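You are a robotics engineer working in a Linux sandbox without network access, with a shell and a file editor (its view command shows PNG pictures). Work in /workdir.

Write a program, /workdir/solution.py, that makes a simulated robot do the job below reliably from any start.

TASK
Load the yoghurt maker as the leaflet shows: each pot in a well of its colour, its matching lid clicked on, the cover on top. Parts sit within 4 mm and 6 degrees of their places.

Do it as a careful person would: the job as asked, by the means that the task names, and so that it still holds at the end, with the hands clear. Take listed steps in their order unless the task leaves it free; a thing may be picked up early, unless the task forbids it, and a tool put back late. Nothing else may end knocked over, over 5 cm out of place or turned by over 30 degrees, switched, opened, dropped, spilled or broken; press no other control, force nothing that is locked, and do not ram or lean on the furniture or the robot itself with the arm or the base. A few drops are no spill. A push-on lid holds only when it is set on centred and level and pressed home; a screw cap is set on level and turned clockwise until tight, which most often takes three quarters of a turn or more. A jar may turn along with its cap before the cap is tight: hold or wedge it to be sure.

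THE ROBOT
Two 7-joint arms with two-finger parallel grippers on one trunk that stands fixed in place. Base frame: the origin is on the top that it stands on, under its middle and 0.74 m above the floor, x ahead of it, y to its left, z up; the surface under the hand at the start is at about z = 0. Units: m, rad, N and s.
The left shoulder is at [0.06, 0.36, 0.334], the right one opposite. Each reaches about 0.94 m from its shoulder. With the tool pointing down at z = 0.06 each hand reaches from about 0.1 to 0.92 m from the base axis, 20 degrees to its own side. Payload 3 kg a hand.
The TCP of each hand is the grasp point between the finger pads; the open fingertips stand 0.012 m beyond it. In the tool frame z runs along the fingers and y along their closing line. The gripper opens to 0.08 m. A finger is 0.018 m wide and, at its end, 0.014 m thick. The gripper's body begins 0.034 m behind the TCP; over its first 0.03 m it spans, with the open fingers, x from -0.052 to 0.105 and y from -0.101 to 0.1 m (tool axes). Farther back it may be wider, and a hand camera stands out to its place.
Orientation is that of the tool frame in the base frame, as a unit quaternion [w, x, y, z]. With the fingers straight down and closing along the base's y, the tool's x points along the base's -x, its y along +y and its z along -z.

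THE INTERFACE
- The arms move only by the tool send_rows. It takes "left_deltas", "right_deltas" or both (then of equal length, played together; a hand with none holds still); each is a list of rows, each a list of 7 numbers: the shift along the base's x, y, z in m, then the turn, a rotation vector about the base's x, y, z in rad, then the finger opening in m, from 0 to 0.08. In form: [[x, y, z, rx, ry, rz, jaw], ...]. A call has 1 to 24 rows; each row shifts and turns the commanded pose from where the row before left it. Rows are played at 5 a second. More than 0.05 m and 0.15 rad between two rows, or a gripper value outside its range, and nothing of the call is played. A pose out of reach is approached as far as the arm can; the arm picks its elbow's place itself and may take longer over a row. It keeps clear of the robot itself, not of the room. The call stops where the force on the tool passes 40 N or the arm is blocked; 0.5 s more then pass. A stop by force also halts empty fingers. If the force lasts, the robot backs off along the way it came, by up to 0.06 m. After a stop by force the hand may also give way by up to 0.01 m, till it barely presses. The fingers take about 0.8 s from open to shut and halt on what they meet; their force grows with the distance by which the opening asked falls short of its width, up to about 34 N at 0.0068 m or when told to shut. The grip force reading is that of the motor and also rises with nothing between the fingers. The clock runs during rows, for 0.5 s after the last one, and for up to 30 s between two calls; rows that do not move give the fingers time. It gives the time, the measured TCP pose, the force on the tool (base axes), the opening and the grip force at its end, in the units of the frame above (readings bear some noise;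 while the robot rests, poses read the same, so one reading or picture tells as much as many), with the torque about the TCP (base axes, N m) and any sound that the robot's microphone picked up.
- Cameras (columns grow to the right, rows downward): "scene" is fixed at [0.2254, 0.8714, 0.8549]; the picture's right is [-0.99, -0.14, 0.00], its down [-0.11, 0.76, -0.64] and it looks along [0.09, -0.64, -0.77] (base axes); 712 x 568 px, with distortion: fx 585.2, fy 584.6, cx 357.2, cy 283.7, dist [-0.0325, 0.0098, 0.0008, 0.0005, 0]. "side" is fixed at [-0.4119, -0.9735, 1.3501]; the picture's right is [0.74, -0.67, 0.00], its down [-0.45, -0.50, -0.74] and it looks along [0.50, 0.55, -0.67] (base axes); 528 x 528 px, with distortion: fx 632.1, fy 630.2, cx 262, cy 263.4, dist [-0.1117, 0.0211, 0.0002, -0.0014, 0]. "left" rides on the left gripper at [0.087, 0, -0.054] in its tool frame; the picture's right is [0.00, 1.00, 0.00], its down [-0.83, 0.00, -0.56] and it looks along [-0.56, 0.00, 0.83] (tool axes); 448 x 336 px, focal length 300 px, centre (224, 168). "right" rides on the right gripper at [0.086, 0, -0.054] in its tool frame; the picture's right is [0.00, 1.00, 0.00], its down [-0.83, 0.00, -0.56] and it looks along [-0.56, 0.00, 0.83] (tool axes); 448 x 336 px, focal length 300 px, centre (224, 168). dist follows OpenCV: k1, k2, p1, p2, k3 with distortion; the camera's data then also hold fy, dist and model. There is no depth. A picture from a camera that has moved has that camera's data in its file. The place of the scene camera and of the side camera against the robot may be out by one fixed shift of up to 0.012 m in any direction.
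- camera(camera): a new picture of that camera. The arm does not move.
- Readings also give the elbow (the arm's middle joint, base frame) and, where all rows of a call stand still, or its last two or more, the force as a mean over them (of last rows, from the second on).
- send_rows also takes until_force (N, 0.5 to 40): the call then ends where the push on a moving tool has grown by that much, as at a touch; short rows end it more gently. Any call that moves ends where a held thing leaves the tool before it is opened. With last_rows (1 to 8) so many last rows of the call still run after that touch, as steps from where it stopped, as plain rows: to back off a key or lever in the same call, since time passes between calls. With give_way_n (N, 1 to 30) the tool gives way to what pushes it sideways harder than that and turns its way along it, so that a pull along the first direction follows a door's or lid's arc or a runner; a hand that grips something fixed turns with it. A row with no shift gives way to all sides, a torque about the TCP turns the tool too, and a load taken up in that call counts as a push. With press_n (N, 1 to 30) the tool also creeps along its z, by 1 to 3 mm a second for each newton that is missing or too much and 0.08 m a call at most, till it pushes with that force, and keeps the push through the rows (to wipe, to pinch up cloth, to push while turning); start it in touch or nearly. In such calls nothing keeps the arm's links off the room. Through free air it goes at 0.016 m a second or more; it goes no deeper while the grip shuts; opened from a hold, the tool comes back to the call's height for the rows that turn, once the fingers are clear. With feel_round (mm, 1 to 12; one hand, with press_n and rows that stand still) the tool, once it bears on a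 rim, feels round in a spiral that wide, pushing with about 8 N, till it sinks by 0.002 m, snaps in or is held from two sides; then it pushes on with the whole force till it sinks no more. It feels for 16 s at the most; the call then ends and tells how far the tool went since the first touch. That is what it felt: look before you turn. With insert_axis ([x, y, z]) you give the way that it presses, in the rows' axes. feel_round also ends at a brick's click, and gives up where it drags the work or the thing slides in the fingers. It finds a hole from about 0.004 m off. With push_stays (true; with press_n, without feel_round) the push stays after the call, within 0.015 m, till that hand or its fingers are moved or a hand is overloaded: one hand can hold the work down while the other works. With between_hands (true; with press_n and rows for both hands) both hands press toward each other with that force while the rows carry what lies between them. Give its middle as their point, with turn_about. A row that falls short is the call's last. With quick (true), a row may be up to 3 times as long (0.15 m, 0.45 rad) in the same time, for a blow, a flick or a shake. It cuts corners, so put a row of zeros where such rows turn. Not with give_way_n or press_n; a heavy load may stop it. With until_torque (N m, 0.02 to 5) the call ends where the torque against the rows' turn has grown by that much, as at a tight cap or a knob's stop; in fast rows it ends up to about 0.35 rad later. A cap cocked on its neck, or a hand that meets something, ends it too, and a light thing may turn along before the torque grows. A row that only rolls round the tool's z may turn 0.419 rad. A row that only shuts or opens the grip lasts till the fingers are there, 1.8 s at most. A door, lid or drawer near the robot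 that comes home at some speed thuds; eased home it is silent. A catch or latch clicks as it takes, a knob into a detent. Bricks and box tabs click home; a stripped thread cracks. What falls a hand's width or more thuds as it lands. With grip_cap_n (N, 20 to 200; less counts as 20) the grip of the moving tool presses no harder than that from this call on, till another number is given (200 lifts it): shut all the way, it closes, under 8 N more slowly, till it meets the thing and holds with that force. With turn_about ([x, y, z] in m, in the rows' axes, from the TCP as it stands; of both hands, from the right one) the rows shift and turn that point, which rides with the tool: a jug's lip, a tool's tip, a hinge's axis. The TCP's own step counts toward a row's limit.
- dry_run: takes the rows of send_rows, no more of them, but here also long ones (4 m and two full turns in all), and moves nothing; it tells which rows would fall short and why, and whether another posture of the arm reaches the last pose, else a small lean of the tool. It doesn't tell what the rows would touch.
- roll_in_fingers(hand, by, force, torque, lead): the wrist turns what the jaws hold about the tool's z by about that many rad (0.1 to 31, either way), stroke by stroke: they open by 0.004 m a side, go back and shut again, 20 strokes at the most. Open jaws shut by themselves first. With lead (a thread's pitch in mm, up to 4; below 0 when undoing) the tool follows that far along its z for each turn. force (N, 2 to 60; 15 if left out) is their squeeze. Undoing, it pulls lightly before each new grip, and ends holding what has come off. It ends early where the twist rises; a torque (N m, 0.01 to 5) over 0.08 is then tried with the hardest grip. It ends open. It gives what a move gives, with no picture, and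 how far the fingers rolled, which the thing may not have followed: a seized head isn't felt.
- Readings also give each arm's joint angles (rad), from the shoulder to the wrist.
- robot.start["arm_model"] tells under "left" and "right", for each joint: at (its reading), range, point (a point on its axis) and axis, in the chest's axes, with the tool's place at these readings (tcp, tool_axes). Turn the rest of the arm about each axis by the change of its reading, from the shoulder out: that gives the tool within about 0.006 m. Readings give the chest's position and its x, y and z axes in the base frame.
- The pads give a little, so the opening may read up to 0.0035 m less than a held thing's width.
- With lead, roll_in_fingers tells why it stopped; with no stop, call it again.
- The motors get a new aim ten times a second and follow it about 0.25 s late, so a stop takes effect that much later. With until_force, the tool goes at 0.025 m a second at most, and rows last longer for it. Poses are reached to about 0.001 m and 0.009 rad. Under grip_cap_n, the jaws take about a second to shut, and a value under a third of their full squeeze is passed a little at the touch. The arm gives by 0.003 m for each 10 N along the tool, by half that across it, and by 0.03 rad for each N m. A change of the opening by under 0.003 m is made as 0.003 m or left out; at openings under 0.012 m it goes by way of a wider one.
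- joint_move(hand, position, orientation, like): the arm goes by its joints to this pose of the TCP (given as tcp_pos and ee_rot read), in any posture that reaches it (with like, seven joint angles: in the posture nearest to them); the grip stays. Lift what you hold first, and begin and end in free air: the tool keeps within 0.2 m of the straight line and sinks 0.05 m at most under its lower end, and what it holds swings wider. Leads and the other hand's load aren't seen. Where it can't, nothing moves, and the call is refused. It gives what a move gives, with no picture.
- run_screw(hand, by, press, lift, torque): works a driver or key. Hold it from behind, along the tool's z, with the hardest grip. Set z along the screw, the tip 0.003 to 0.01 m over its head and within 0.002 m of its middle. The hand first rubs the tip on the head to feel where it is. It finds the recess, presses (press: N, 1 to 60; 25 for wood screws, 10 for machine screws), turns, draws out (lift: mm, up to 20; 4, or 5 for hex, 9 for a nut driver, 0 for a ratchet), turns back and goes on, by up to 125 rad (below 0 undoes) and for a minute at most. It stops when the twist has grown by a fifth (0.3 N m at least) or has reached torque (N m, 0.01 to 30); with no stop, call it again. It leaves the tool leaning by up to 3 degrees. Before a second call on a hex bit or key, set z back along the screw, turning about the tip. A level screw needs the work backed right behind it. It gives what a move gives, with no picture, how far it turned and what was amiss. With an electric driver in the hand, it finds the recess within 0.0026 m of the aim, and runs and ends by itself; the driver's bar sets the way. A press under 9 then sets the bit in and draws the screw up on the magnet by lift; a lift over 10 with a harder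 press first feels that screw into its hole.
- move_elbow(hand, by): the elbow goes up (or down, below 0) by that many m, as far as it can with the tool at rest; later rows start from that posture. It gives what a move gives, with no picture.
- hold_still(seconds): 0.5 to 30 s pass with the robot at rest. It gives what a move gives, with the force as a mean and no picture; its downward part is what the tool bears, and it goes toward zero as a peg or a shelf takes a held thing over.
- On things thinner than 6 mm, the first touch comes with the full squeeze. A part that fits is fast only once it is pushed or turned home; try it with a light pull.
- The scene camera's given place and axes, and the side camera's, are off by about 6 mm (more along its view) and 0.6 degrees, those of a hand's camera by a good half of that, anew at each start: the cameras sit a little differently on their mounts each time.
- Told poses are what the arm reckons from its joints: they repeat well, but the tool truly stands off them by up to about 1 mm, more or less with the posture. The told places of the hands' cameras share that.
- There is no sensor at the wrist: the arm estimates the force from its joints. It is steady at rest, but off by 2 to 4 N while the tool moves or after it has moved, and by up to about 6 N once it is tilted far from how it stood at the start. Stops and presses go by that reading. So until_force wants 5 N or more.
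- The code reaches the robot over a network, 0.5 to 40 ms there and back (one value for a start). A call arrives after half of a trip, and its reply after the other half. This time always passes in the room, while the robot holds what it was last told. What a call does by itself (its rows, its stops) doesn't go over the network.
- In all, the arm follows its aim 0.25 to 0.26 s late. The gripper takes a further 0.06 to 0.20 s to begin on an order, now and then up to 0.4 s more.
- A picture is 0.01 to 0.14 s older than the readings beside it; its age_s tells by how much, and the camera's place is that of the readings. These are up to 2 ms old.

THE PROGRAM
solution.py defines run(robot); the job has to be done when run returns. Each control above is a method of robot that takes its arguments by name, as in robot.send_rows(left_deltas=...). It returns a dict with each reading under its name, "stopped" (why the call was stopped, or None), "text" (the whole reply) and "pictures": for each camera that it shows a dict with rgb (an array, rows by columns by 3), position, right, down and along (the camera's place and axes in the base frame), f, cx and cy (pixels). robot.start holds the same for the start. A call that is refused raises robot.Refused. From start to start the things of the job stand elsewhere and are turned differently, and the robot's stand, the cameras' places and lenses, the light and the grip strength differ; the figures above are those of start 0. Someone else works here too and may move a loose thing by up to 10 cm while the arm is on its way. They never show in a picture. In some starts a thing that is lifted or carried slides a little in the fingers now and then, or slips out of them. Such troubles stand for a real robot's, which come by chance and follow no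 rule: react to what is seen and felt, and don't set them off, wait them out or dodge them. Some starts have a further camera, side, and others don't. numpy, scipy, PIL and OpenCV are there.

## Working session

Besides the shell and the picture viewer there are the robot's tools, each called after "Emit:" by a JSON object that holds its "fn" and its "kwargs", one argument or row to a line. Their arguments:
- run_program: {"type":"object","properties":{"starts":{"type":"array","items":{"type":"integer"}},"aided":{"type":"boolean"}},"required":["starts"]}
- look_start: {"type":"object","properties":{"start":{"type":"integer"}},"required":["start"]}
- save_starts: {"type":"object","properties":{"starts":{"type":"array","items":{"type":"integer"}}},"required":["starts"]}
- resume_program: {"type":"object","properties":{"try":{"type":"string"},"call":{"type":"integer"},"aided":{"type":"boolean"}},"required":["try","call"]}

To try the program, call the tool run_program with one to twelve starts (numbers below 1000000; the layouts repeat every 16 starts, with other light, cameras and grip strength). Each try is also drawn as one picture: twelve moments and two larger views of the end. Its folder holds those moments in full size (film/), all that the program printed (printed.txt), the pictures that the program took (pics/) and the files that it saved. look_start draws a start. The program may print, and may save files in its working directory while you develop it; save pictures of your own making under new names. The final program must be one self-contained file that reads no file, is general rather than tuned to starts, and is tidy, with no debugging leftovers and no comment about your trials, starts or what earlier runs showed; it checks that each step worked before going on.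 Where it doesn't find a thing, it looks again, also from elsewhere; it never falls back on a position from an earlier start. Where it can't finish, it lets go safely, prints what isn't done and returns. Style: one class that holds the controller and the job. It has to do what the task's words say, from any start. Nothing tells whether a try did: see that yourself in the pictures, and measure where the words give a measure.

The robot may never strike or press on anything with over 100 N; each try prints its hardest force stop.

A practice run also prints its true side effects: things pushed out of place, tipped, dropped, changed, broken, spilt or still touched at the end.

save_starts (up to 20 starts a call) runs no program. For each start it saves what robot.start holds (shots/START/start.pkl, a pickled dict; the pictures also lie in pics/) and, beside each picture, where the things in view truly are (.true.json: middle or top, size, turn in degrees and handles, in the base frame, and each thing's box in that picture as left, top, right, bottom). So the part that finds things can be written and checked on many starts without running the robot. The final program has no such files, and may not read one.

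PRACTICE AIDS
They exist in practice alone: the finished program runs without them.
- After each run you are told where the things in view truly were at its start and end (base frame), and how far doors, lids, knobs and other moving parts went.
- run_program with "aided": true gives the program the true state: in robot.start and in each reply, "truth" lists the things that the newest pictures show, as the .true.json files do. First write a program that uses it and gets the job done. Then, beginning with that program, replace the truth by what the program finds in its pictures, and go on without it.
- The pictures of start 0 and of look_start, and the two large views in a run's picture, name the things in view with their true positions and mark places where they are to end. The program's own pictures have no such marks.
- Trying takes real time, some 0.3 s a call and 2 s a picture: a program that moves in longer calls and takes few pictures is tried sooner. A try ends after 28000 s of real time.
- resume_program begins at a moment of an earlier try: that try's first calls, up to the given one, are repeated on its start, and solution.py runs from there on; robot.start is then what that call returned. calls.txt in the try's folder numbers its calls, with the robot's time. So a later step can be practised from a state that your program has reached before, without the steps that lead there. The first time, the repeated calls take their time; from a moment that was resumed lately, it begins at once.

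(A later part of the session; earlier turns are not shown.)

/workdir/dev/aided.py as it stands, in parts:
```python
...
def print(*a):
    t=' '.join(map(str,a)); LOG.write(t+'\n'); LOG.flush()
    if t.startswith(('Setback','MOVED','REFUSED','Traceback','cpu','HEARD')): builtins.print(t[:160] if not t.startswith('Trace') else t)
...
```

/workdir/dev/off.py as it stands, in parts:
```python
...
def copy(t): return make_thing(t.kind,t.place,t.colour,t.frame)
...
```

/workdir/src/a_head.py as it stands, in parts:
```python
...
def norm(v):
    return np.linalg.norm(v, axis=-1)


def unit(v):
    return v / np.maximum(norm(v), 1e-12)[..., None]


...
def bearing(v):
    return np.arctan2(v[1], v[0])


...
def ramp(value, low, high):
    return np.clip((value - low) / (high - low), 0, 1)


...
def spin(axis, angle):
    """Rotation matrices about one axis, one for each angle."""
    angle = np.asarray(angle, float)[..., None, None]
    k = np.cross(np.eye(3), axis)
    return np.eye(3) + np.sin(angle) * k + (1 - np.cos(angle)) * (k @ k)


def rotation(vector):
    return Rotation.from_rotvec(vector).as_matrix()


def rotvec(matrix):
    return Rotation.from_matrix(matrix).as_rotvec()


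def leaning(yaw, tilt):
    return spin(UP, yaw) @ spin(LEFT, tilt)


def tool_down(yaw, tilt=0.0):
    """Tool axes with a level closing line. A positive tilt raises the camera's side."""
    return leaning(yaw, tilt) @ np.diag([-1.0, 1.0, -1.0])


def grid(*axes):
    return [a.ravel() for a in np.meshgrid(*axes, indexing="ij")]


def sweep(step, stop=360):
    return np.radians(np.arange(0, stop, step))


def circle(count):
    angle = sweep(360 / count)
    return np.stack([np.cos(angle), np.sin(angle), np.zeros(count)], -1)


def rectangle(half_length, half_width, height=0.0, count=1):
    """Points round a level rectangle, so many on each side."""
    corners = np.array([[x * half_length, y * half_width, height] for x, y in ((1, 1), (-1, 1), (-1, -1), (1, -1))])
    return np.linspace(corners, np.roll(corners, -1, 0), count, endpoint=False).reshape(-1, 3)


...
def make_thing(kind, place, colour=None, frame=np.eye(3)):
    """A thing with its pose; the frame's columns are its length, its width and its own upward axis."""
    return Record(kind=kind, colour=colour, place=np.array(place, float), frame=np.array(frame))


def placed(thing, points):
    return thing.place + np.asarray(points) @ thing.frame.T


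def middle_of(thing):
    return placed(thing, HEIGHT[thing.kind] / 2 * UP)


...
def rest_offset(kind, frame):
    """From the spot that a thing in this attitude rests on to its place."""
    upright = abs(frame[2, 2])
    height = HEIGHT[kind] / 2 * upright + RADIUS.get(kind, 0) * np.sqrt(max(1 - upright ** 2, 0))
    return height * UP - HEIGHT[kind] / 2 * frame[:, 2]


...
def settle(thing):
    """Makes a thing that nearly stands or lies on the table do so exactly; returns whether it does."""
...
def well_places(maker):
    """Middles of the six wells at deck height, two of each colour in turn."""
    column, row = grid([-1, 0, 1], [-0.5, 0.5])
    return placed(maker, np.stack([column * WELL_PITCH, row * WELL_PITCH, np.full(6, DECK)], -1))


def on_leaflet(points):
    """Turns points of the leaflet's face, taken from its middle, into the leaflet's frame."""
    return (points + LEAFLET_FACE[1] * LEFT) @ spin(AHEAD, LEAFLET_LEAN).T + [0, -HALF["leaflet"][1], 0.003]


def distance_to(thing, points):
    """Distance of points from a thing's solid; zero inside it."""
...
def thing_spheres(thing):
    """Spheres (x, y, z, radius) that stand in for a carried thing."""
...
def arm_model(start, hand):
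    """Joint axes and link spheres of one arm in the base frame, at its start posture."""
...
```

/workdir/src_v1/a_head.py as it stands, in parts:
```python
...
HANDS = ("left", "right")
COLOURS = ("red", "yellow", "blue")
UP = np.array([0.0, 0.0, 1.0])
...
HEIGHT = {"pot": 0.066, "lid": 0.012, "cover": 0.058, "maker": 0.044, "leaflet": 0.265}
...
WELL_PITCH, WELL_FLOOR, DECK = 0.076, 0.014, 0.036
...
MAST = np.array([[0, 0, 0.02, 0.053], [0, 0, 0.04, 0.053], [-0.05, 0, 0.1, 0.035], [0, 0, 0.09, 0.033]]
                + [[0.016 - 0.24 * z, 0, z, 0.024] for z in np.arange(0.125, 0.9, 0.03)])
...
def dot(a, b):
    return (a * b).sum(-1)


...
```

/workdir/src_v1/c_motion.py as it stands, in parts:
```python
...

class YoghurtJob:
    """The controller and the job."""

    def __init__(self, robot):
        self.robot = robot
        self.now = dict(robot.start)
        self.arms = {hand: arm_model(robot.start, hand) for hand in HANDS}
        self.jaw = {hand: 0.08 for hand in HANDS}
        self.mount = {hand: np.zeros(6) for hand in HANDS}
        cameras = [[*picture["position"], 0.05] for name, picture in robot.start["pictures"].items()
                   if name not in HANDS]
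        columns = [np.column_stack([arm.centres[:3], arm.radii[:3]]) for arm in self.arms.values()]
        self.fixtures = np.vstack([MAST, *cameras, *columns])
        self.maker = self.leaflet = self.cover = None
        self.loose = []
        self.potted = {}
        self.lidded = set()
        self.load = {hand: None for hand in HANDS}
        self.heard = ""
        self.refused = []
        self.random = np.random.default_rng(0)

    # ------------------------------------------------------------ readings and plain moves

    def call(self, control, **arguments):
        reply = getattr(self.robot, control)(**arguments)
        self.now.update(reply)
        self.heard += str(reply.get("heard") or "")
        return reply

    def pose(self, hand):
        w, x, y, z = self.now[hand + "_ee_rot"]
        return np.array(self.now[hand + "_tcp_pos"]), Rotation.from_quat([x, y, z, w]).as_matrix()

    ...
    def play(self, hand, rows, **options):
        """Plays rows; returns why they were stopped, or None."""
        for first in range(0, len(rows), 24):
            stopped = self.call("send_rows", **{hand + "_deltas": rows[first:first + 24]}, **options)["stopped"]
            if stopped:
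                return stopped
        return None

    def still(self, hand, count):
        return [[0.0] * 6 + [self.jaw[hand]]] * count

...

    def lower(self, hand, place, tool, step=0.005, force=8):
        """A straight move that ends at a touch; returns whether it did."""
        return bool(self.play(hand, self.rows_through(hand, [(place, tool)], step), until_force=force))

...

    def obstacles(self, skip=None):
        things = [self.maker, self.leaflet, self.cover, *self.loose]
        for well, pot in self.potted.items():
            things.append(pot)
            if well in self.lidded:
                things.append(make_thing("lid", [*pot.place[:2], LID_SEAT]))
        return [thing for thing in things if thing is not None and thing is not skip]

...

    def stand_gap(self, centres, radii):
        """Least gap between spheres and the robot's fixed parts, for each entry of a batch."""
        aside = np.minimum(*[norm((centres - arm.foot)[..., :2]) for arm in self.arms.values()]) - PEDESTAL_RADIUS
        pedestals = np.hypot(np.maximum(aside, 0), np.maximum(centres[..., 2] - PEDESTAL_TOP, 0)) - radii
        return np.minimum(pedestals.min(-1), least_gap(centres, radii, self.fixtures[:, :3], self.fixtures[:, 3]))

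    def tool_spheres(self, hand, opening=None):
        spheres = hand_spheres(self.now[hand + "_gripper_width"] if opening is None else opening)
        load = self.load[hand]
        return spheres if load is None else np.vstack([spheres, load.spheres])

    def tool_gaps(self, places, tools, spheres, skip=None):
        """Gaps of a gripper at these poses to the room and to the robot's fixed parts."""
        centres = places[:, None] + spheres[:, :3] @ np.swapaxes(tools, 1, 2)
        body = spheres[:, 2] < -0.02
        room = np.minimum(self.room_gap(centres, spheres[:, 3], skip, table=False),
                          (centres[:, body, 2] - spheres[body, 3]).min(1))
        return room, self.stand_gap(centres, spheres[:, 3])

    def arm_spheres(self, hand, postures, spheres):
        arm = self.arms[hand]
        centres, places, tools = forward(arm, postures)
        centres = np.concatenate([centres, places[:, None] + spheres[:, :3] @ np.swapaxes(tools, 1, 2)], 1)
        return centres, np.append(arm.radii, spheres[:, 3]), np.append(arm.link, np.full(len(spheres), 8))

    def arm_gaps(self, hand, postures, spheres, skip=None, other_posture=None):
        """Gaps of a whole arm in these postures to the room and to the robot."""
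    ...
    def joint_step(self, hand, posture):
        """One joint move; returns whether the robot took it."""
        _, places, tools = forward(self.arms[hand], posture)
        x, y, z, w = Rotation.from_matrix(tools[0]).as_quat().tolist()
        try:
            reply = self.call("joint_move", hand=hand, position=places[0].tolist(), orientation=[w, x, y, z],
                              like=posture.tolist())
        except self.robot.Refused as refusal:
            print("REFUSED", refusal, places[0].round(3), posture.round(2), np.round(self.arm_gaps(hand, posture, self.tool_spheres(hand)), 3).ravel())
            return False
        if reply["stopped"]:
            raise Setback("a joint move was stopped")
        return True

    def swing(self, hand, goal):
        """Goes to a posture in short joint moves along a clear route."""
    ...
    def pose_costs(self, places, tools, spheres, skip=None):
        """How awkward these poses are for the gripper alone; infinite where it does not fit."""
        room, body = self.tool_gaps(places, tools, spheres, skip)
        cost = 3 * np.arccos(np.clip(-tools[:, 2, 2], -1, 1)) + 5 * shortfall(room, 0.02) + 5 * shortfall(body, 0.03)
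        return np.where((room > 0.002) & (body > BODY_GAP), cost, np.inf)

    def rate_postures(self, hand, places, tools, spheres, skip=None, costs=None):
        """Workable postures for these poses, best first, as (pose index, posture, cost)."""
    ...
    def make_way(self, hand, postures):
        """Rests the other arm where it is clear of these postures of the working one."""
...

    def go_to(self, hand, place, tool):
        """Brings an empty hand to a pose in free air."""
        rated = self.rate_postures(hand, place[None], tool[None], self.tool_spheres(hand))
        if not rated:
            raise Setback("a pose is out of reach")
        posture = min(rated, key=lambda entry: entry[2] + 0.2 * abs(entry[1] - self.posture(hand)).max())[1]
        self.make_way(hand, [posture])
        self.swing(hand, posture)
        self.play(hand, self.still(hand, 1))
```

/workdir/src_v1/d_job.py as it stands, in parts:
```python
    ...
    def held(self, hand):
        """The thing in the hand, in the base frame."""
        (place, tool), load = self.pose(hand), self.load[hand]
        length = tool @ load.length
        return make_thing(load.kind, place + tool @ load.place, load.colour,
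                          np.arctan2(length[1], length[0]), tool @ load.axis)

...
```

```bash
cd /workdir; cat > src/b_vision.py <<'E'


# ---------------------------------------------------------------- pictures

def project(view, points):
    local = (points - view.eye) @ view.axes.T
    return view.centre + view.focal * local[..., :2] / np.maximum(local[..., 2:], 1e-3)


def pick(image, pixels):
    """The nearest pixels' values; what lies outside the picture takes the border's."""
    column = np.clip(pixels[..., 0] + 0.5, 0, image.shape[1] - 1).astype(np.intp)
    return image[np.clip(pixels[..., 1] + 0.5, 0, image.shape[0] - 1).astype(np.intp), column]


def in_picture(view, points):
    return pick(view.free, project(view, points)) > 0


def aim(view):
    """Sets a view's pose from the told one and the camera's calibrated mount."""
    mount, picture = view.camera.mount, view.picture
    told = rotation(rotvec(np.array([picture["right"], picture["down"], picture["along"]])))
    view.eye, view.axes = picture["position"] + mount[:3] @ told, rotation(-mount[3:]) @ told


def make_view(picture, camera, place, tool, opening):
    """A hand camera's picture with its pose and the part of it that the fingers leave free."""
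    view = Record(picture=picture, camera=camera, focal=picture["f"], maps=None,
                  centre=np.array([picture["cx"], picture["cy"]]) - 0.5,
                  rgb=cv2.GaussianBlur(picture["rgb"].astype(np.float32), (0, 0), 0.7))
    aim(view)
    view.free = np.zeros(view.rgb.shape[:2], np.uint8)
    view.free[3:-3, 3:-3] = 1
    for side in (-1, 1):
        for part in FINGER:
            corners = np.array([(x, side * (opening / 2 + y), z) for x in (-0.011, 0.011) for y, z in part])
            hull = cv2.convexHull(project(view, place + corners @ tool.T).round().astype(np.int32))
            cv2.fillConvexPoly(view.free, hull, 0)
    return view


def balance(camera, views):
    """Learns what white and the table look like to a camera from its views of the table."""
    pixels = np.vstack([view.rgb[::2, ::2].reshape(-1, 3) for view in views])
    pixels = pixels[pixels.max(1) < 245]
    white = np.median(pixels[pixels.min(1) >= np.percentile(pixels.min(1), 95)], 0)
    spots = np.stack(grid(np.arange(0.15, 0.5, 0.005), np.arange(-0.5, 0.5, 0.005), [0]), 1)
    table = np.vstack([pick(view.rgb, project(view, spots[in_picture(view, spots)])) for view in views])
    camera.white = white / white.mean()
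    camera.table = np.median(table, 0) / camera.white


def tints(rgb):
    """Red against green and blue against green, as logarithms."""
    logarithm = np.log(rgb + 3)
    return logarithm[..., 0] - logarithm[..., 1], logarithm[..., 2] - logarithm[..., 1]


def class_maps(view):
    """How much each pixel looks like each colour, like a pale or a bright thing, or like the table."""
    rgb = cv2.GaussianBlur(view.rgb, (0, 0), 0.7) / view.camera.white
    (red, blue), (table_red, table_blue) = tints(rgb), tints(view.camera.table)
    light = cv2.blur(rgb.mean(2), (3, 3)) / view.camera.table.mean()
    maps = {"red": ramp(red, 0.25, 0.5) * ramp(blue, -0.45, -0.25), "yellow": ramp(-blue, 0.35, 0.6),
            "blue": ramp(blue - red, 0.2, 0.4),
            "no table": ramp(np.hypot(red - table_red, blue - table_blue), 0.04, 0.11)}
    maps["plain"] = 1 - np.max([maps[colour] for colour in COLOURS], 0)
    maps["pale"] = maps["plain"] * maps["no table"]
    maps["bright"] = maps["pale"] * ramp(light, 0.95, 1.3)
    maps["ground"] = 1 - maps["no table"] * ramp(light, 0.6, 0.9)
    maps["spot"] = maps["plain"] * ramp(light / cv2.blur(light, (61, 61)), 1.1, 1.35)
    maps["no spot"] = 1 - maps["spot"]
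    for name in (*COLOURS, "no table"):
        maps["near " + name] = cv2.dilate(maps[name], np.ones((5, 5)))
    return maps


def hidden(view, points, things):
    """Which points lie behind one of these things."""
    steps = np.arange(0.008, 0.3, 0.008)[:, None]
    rays, behind = points[:, None] + unit(view.eye - points)[:, None] * steps, np.zeros(len(points), bool)
    if len(points):
        middle, spread = rays.mean(0), norm(points - points.mean(0)).max() + 0.01
        for thing in things:
            if distance_to(thing, middle).min() < spread:
                behind |= distance_to(thing, rays).min(1) < (1e-6 if thing.kind == "maker" else 0.002)
    return behind


# ---------------------------------------------------------------- searching a picture

def marks_of(kind, colour):
    """Groups of points on and around a thing, with their normals and the class that they should show."""
    around = circle(12)
    disc = np.vstack([[0, 0, 0], around, 0.5 * around[::2]])
    if kind == "lid":
        return [(0.023 * disc + 0.009 * UP, None, colour), (0.038 * around + 0.006 * UP, None, "plain")]
    if kind == "pot":
        band = np.vstack([0.026 * around + z * UP for z in (0.033, 0.04, 0.048)])
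        body = np.vstack([0.026 * around + z * UP for z in (0.008, 0.018, 0.06)] + [0.018 * disc + 0.066 * UP])
        normals = np.vstack([around, around, around, np.tile(UP, (len(disc), 1))])
        return [(band, normals[:len(band)], "near " + colour), (body, normals, "pale")]
    if kind == "maker":
        wells = well_places(make_thing(kind, np.zeros(3))).reshape(3, 2, 1, 3)
        return [((pair + 0.0295 * circle(8)).reshape(-1, 3), None, "near " + name)
                for pair, name in zip(wells, COLOURS)]
    if kind == "cover":
        return [(0.009 * disc + 0.078 * UP, None, "spot"), (0.04 * around + 0.068 * UP, None, "no spot"),
                (rectangle(0.11, 0.072, 0.03, 5), None, "pale"), (rectangle(0.145, 0.107, 0.03, 5), None, "ground")]
    half, slope = LEAFLET_FACE
    foot = np.stack(grid(np.linspace(-0.95, 0.95, 12) * half, [-slope], [0]), 1)
    sides = np.stack(grid([-half, half], np.linspace(-0.95, -0.5, 4) * slope, [0]), 1)
    return [(on_leaflet(foot * [1, 0.9, 1]), None, "bright"), (on_leaflet(foot) - 0.012 * LEFT, None, "ground"),
            (on_leaflet(sides * [0.94, 1, 1]), None, "bright"), (on_leaflet(sides * [1.06, 1, 1]), None, "ground")]


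def search(view, kind, colour, spots, frames):
    """The few poses, resting on these spots in these attitudes, in which a thing best fits a view."""
    if view.maps is None:
        view.maps = class_maps(view)
    groups, found = marks_of(kind, colour), []
    for frame in frames:
        places = spots + rest_offset(kind, frame)
        pixels = project(view, places + frame @ groups[0][0].mean(0))
        places = places[pick(view.free, pixels) * pick(view.maps["near no table"], pixels) > 0.5]
        scores = np.ones(len(places))
        for points, normals, name in groups:
            pixels = project(view, places[:, None] + points @ frame.T)
            weights, needed = pick(view.free, pixels), 0.4 * len(points)
            if normals is not None:
                weights, needed = weights * ramp(unit(view.eye - places) @ frame @ normals.T, 0.1, 0.4), 0.4 * needed
            scores *= dot(weights, pick(view.maps[name], pixels)) / np.maximum(weights.sum(1), needed)
            places, scores = places[scores > 0.3], scores[scores > 0.3]
        found += [(scores[index], places[index], frame) for index in np.argsort(-scores)[:150]]
    things = []
    for score, place, frame in sorted(found, key=lambda entry: -entry[0]):
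        thing = make_thing(kind, place, colour, frame)
        thing.score = score
        if len(things) < 5 and all(norm(middle_of(thing) - middle_of(other)) > 0.03 for other in things):
            things.append(thing)
    return things


# ---------------------------------------------------------------- fitting a thing to edges

def lathed(profile):
    return np.vstack([radius * circle(48) + height * UP for radius, height in profile])


def silhouette(view, thing, corners, channel, count=120):
    """The outline of a convex part of a thing. The channel is higher inside it."""
    pixels = project(view, placed(thing, corners))
    hull = cv2.convexHull(pixels.astype(np.float32), clockwise=True, returnPoints=False)[:, 0]
    hull = np.append(hull, hull[0])
    along = np.append(0, np.cumsum(norm(np.diff(pixels[hull], axis=0))))
    index = np.interp(np.linspace(0, along[-1], count, endpoint=False), along, np.arange(len(hull)))
    tangents = np.diff(corners[hull], axis=0)[index.astype(int)]
    points = corners[hull[index.astype(int)]] + (index % 1)[:, None] * tangents
    return placed(thing, points), tangents @ thing.frame.T, channel


def ring(view, thing, radius, height, channel, sense=1, on_side=False, offset=0.0):
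    """A circle on a thing's top or side, as far as it faces the camera. The channel is higher on its left."""
    outward = circle(96 if on_side else 48)
    points = placed(thing, offset + radius * outward + height * UP)
    facing = dot((outward if on_side else UP) @ thing.frame.T, unit(view.eye - points)) > 0.12
    return points[facing], sense * np.cross(UP, outward)[facing] @ thing.frame.T, channel


def contours(view, thing):
    """The edges that a thing should show in a view, as points, tangents and what differs across them."""
    if thing.kind == "maker":
        offsets = (well_places(thing) - thing.place) @ thing.frame
        return [ring(view, thing, radius, 0.0, COLOURS[well // 2], sense, offset=offsets[well])
                for well in range(6) for radius, sense in zip(WELL_RING, (-1, 1))]
    if thing.kind == "pot":
        return [silhouette(view, thing, lathed(POT_PROFILE), "any"), ring(view, thing, *POT_PROFILE[-1], "any"),
                ring(view, thing, *POT_BAND[0], thing.colour, 1, on_side=True),
                ring(view, thing, *POT_BAND[1], thing.colour, -1, on_side=True)]
    if thing.kind == "lid":
        return [silhouette(view, thing, lathed(LID_PROFILE), thing.colour)]
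    if thing.kind == "cover":
        box = np.vstack([rectangle(*COVER_BOX[:2]), rectangle(*COVER_BOX)])
        return [silhouette(view, thing, lathed(KNOB_PROFILE), "any", 60), silhouette(view, thing, box, "any")]
    return [silhouette(view, thing, on_leaflet(rectangle(*LEAFLET_FACE)), "bright")]


def find_edges(view, thing, others, reach):
    """Looks this far across a thing's visible contours for the edges that belong to them."""
    parts = contours(view, thing)
    points, tangents = np.vstack([part[0] for part in parts]), np.vstack([part[1] for part in parts])
    channels = np.array([CHANNELS[part[2]] for part in parts for _ in part[0]]).reshape(-1, 3)
    seen = in_picture(view, points)
    seen[seen] = ~hidden(view, points[seen], others)
    points, channels, pixels = points[seen], channels[seen], project(view, points[seen])
    normals = unit(project(view, points + 1e-4 * unit(tangents[seen])) - pixels)[:, ::-1] * [-1, 1]
    if not seen.any():
        return Record(points=points, normals=normals, pixels=pixels, found=np.zeros(0, bool), sight=0.0)
    reach = max(reach * view.focal / norm(points - view.eye).mean(), 2.0)
    steps = np.arange(-reach - 0.75, reach + 0.8, 0.25)
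    lines = (pixels[:, None] + steps[:, None] * normals[:, None]).astype(np.float32)
    profiles = cv2.remap(view.rgb, lines, None, cv2.INTER_CUBIC, borderMode=cv2.BORDER_REPLICATE) / view.camera.white
    drops = profiles[:, :-6] - profiles[:, 6:]
    strength = np.where(channels.any(1)[:, None], dot(drops, channels[:, None]), norm(drops) / 2)
    strength /= np.sqrt(np.median(profiles.mean(2), 1) + 10)[:, None]
    peak = (strength[:, 1:-1] >= strength[:, :-2]) & (strength[:, 1:-1] > strength[:, 2:])
    strength, steps = strength[:, 1:-1] * peak, steps[4:-4]
    best = np.argmax(strength * np.exp(-(steps / reach) ** 2), 1)
    return Record(points=points, normals=normals, pixels=pixels + steps[best, None] * normals,
                  found=strength[np.arange(len(best)), best] > EDGE_STRENGTH, sight=seen.mean())


def refine(thing, views, slack, others=(), reach=0.008, mount_slack=np.zeros(6)):
    """Fits a thing's pose, and with mount_slack the camera's mount, to the edges in the views.

    The slack tells how far the thing may be off along and about each axis: six numbers, or six columns.
    Returns the share of its visible contours that the pictures bear out, and how much of it is visible.
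    """
    basis = np.zeros((12, 12))
    basis[:6, :6], basis[6:, 6:] = np.diag(slack) if np.ndim(slack) == 1 else slack, np.diag(mount_slack)
    total = np.zeros(12)
    for span in np.geomspace(reach, 0.001, 6):
        edges = [find_edges(view, thing, others, span) for view in views]
        if not any(edge.sight for edge in edges):
            return 0.0, 0.0
        pivot, slopes, misses, scales = middle_of(thing), [], [], []
        for view, edge in zip(views, edges):
            local = (edge.points - view.eye) @ view.axes.T
            zoom = view.focal / local[:, 2]
            slope = zoom[:, None] * np.column_stack([edge.normals, -dot(edge.normals, local[:, :2]) / local[:, 2]])
            across = slope @ view.axes
            slopes.append(np.hstack([across, np.cross(edge.points - pivot, across), -slope, np.cross(slope, local)]))
            misses.append(np.where(edge.found, dot(edge.normals, edge.pixels - project(view, edge.points)), 1e3))
            scales.append(np.maximum(0.3 * span * zoom, 0.6))
        slopes, misses, scales = np.vstack(slopes) @ basis, np.concatenate(misses), np.concatenate(scales)
        step = np.zeros(12)
        for widen in (3, 2, 1.4, 1, 1, 1):
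            weights = 0.1 / (1 + ((misses - slopes @ step) / (widen * scales)) ** 2) ** 2 / scales ** 2
            step = np.linalg.solve(slopes.T * weights @ slopes + np.eye(12), slopes.T * weights @ misses - total)
        total, change = total + step, basis @ step
        thing.place = pivot + change[:3] + rotation(change[3:6]) @ (thing.place - pivot)
        thing.frame = rotation(change[3:6]) @ thing.frame
        views[0].camera.mount += change[6:]
        for view in views:
            aim(view)
    return np.mean(abs(misses - slopes @ step) < 2 * scales), sum(edge.sight for edge in edges)


def slack_of(thing):
    """How a thing may be off where it is believed to be: along the table, or every way if it is not on it."""
    if thing.kind in ("maker", "leaflet"):
        return [0.005, 0.005, 0.0007, 0, 0, 0.04]
    if settle(copy(thing)):
        return [0.005, 0.005, 0.0003, 0, 0, 0.1]
    return [0.004, 0.004, 0.004] + ([0.02, 0.02, 0.05] if thing.kind == "cover" else [0.15, 0.15, 0.15])
E
python3 - <<'E'
s=open('/workdir/src/c_motion.py').read()
a=s.index('    # ------------------------------------------------------------ readings and plain moves')
s='''

class YoghurtJob:
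    """The controller and the job."""

    def __init__(self, robot):
        self.robot = robot
        self.now = dict(robot.start)
        self.heard = ""
        self.random = np.random.default_rng(0)
        self.arms = {hand: arm_model(robot.start, hand) for hand in HANDS}
        self.cameras = {hand: Record(mount=np.zeros(6), white=None, table=None, calibrated=False) for hand in HANDS}
        self.jaw = {hand: 0.08 for hand in HANDS}
        self.load = {hand: None for hand in HANDS}
        fixed_cameras = [[*picture["position"], 0.05] for name, picture in robot.start["pictures"].items()
                         if name not in HANDS]
        columns = [np.column_stack([arm.centres[:3], arm.radii[:3]]) for arm in self.arms.values()]
        self.fixtures = np.vstack([MAST, *fixed_cameras, *columns])
        self.surveyed = False
        self.maker = self.leaflet = None
        self.loose = []         # pots, lids and the cover while they are not in their places
        self.fitted = {}        # what is in its place, by kind and well, as its offset in the maker's frame
        self.refused = []       # grasps that did not work
        self.focus = None       # where a hand last worked

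'''+s[a:]
s=s.replace('''        self.heard += str(reply.get("heard") or "")
        return reply
''','''        self.heard += str(reply.get("heard") or "")
        return reply
''')
s=s.replace('''    def lower(self, hand, place, tool, step=0.005, force=8):''','''    def lower(self, hand, place, tool, step=0.005, force=8):''')
a=s.index('    def obstacles'); b=s.index('    def stand_gap')
s=s[:a]+'''    def contents(self):
        """The things that are in their places on the maker."""
        return [make_thing(kind, placed(self.maker, offset), COLOURS[well // 2], self.maker.frame)
                for (kind, well), offset in self.fitted.items()] if self.maker else []

    def obstacles(self, skip=None):
        things = [self.maker, self.leaflet, *self.loose, *self.contents()]
        return [thing for thing in things if thing is not None and thing is not skip]

    def room_gap(self, centres, radii, skip=None, table=True):
        """Least gap between spheres and the room, for each entry of a batch."""
        gap = FRONT_LIMIT - centres[..., 0]
        if not self.surveyed:
            gap = np.minimum(gap, centres[..., 2] - HEIGHT["leaflet"])
        if table:
            gap = np.minimum(gap, centres[..., 2])
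        for thing in self.obstacles(skip):
            gap = np.minimum(gap, distance_to(thing, centres))
        return (gap - radii).min(-1)

'''+s[b:]
s=s.replace('''        body = spheres[:, 2] < -0.02
        room = np.minimum(self.room_gap(centres, spheres[:, 3], skip, table=False),
                          (centres[:, body, 2] - spheres[body, 3]).min(1))
''','''        fingertips = np.where(spheres[:, 2] > -0.02, 0.02, 0)
        heights = centres[..., 2] - spheres[:, 3]
        above_table = np.where(heights > -0.001, heights + fingertips, heights).min(1)
        room = np.minimum(self.room_gap(centres, spheres[:, 3], skip, table=False), above_table)
''')
s=s.replace("np.append(arm.link, np.full(len(spheres), 8))","np.append(arm.link, 7 + (spheres[:, 2] > -0.1))")
s=s.replace('''        except self.robot.Refused as refusal:
            print("REFUSED", refusal, places[0].round(3), posture.round(2), np.round(self.arm_gaps(hand, posture, self.tool_spheres(hand)), 3).ravel())
''','''        except self.robot.Refused:
''')
a=s.index('\n    def go_to')
s=s[:a]+'''
    # ------------------------------------------------------------ looking

    def take_view(self, hand):
        self.play(hand, self.still(hand, 1))
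        picture = self.robot.camera(camera=hand)["pictures"][hand]
        return make_view(picture, self.cameras[hand], *self.pose(hand), self.now[hand + "_gripper_width"])

    def look_at(self, hand, target, yaw, tilt, distance):
        """A list with one view of a place from about this direction; empty if the arm can't get there."""
        turns, tips = grid(np.radians([0, -20, 20, -45, 45]), np.radians([0, -12, 12]))
        tools, spheres = tool_down(yaw + turns, tilt + tips), self.tool_spheres(hand)
        places = target - tools @ (CAMERA_PLACE + distance * CAMERA_AXIS)
        costs = self.pose_costs(places, tools, spheres) + 5 * abs(turns) + 12 * abs(tips)
        rated = self.rate_postures(hand, places, tools, spheres, costs=costs)
        if not rated:
            return []
        posture = min(rated, key=lambda entry: entry[2] + 0.2 * abs(entry[1] - self.posture(hand)).max())[1]
        try:
            self.make_way(hand, [posture])
            self.swing(hand, posture)
        except Setback:
            return []
        return [self.take_view(hand)]

    def look_round(self, hand, target, distance):
        """Views of a place from three sides."""
        yaw = bearing(target - self.arms[hand].foot)
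        return [view for turn, tilt in ((-1.3, 0.0), (0.0, 0.5), (1.3, 0.0))
                for view in self.look_at(hand, target, yaw + turn, tilt, distance)]

    def nearest_hand(self, place):
        return min(HANDS, key=lambda hand: norm(place - self.arms[hand].foot))

    def fit(self, thing, views, slack=None, reach=0.008):
        """A copy of a thing fitted to the views, with the share of it borne out and how much of it is visible."""
        blockers = self.obstacles(thing) + [self.held(hand) for hand in HANDS if self.load[hand]]
        blockers = [other for other in blockers if other.kind != "cover" or thing.kind != "maker"]
        blockers += [make_thing("post", arm.foot) for arm in self.arms.values()]
        fitted, slack = copy(thing), slack_of(thing) if slack is None else slack
        fitted.share, fitted.sight = refine(fitted, views, slack, blockers, reach)
        return fitted

    def confirm(self, thing, views):
        """Refits a thing where it is believed to be. Returns None if it is out of sight, else whether it is there."""
        fitted = self.fit(thing, views)
        if fitted.sight < (0.1 if thing.kind == "maker" else 0.35):
            return None
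        if fitted.share < (0.45 if thing.kind == "maker" else 0.62):
            return False
        if thing.kind != "maker":
            settle(fitted)
        thing.place, thing.frame = fitted.place, fitted.frame
        return True

    def table_spots(self, step=0.005):
        return np.stack(grid(np.arange(-0.15, FRONT_LIMIT, step), np.arange(-0.9, 0.9, step), [0]), 1)

    def find_large(self, kind, views, yaws, spots, least_share):
        """The maker, the leaflet or the cover, as all the views together bear it out best; or None."""
        guesses = [guess for view in views for guess in search(view, kind, None, spots, spin(UP, yaws))]
        guesses = sorted(guesses, key=lambda guess: -guess.score)[:10]
        fits = [self.fit(self.fit(guess, views, reach=0.012), views, reach=0.004) for guess in guesses]
        fits = [fitted for fitted in fits if fitted.share > least_share and fitted.sight > 0.3]
        return max(fits, key=lambda fitted: fitted.share + 0.2 * fitted.score, default=None)

    def is_new(self, thing):
        """Whether a thing in this pose overlaps none that is known."""
        spheres = thing_spheres(thing)
        solids = [other for other in self.obstacles() if other is not self.maker or thing.place[2] < 0.008]
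        return all((distance_to(other, spheres[:, :3]) > 0.001).all() for other in solids)

    def find_standing(self, views):
        """Adds the pots and lids that stand on the table and were not known."""
        spots = self.table_spots()
        guesses = [(guess, view) for view in views for kind in ("lid", "pot") for colour in COLOURS
                   for guess in search(view, kind, colour, spots, [np.eye(3)])]
        for guess, view in sorted(guesses, key=lambda entry: -entry[0].score):
            if self.is_new(guess):
                thing = self.fit(guess, [view])
                if thing.share > 0.8 and thing.share * thing.sight > 0.72 and settle(thing) and self.is_new(thing):
                    self.loose.append(thing)

    def find_fallen(self, kind, colour, views):
        """Adds a pot or lid that lies, leans, or has come to rest on the maker."""
        frames = [np.eye(3), *leaning(*grid(sweep(30), [0.45, 0.9, 1.25])), *leaning(sweep(15), np.pi / 2)]
        spots = self.table_spots(0.007)
        spots = spots[np.any([in_picture(view, spots) for view in views], 0)]
        if self.maker:
            above = spots[distance_to(self.maker, spots) < 0.02]
            heights = (WELL_FLOOR, 0.025, DECK, 0.055, 0.07, 0.083)
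            spots = np.vstack([spots[distance_to(self.maker, spots) > 0]] + [above + z * UP for z in heights])
        guesses = [guess for view in views for guess in search(view, kind, colour, spots, frames)]
        slack = [0.01, 0.01, 0.01, 0.3, 0.3, 0.3]
        fits = [self.fit(self.fit(guess, views, slack, 0.012), views, slack, 0.004) for guess in guesses]
        for thing in sorted(fits, key=lambda fitted: -fitted.share):
            if thing.share > 0.72 and thing.share * thing.sight > 1.0 and self.is_new(thing):
                settle(thing)
                self.loose.append(thing)
                return

    def missing(self):
        """The kinds and colours of the things that are not accounted for."""
        wanted = [("maker", None), ("cover", None)] + [(kind, colour) for kind in ("pot", "lid") for colour in COLOURS] * 2
        for thing in self.obstacles() + [self.held(hand) for hand in HANDS if self.load[hand]]:
            name = (thing.kind, None if thing.kind == "cover" else thing.colour)
            if name in wanted:
                wanted.remove(name)
        return wanted

    def take_stock(self, views):
        """Brings what is known of the table up to date with these views."""
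        if self.maker and self.confirm(self.maker, views) is False:
            self.maker = None
        self.loose = [thing for thing in self.loose if self.confirm(thing, views) is not False]
        spots = self.table_spots()
        if self.maker is None:
            self.maker = self.find_large("maker", views, sweep(6), spots[spots[:, 0] > 0.1], 0.55)
        if self.leaflet is None:
            self.leaflet = self.find_large("leaflet", views, sweep(4, 100) - 2.45, spots[spots[:, 0] > 0.3], 0.6)
        if ("cover", None) in self.missing():
            free = spots[self.room_gap(spots[:, None] + 0.28 * UP * (not self.surveyed), 0, table=False) > -1]
            cover = self.find_large("cover", views, sweep(10, 180), free, 0.62)
            self.loose += [cover] if cover else []
        self.find_standing(views)

    def find_strays(self, views):
        for kind, colour in self.missing():
            if colour and len(views) > 1:
                self.find_fallen(kind, colour, views)

    def calibrate(self, hand):
        """Finds how a camera sits on its hand, from views of the maker."""
        camera, views = self.cameras[hand], self.look_round(hand, self.maker.place, 0.29)
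        maker = copy(self.maker)
        for reach in (0.01, 0.003):
            share, sight = refine(maker, views, [0.01, 0.01, 0.0005, 0, 0, 0.05], self.obstacles(self.maker), reach,
                                  [0.004] * 3 + [0.007] * 3)
        camera.calibrated = share > 0.75 and sight > 1.1
        if camera.calibrated:
            self.maker = maker
        else:
            camera.mount[:] = 0

    def survey(self):
        """Looks over the table, from other places in each round, until everything is accounted for."""
        for turn, shift in ((0.0, 0.0), (0.6, 0.14), (-0.6, -0.12)):
            views = []
            for hand, side in zip(HANDS, (1, -1)):
                own = [view for x, y, tilt in LOOKOUTS
                       for view in self.look_at(hand, np.array([x, side * (y - shift), 0]), side * turn, tilt, 0.53)]
                if own and self.cameras[hand].table is None:
                    balance(self.cameras[hand], own)
                views += own
            self.take_stock(views)
            self.surveyed = self.leaflet is not None or turn < 0
            uncalibrated = [hand for hand in HANDS if not self.cameras[hand].calibrated]
            if self.maker and self.surveyed and uncalibrated:
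                for hand in uncalibrated:
                    self.calibrate(hand)
                for view in views:
                    aim(view)
                self.take_stock(views)
            if turn:
                self.find_strays(views)
            if self.surveyed and not self.missing() and all(camera.calibrated for camera in self.cameras.values()):
                return
'''
open('/workdir/src/c_motion.py','w').write(s)
E
```

```text
(no output)
```

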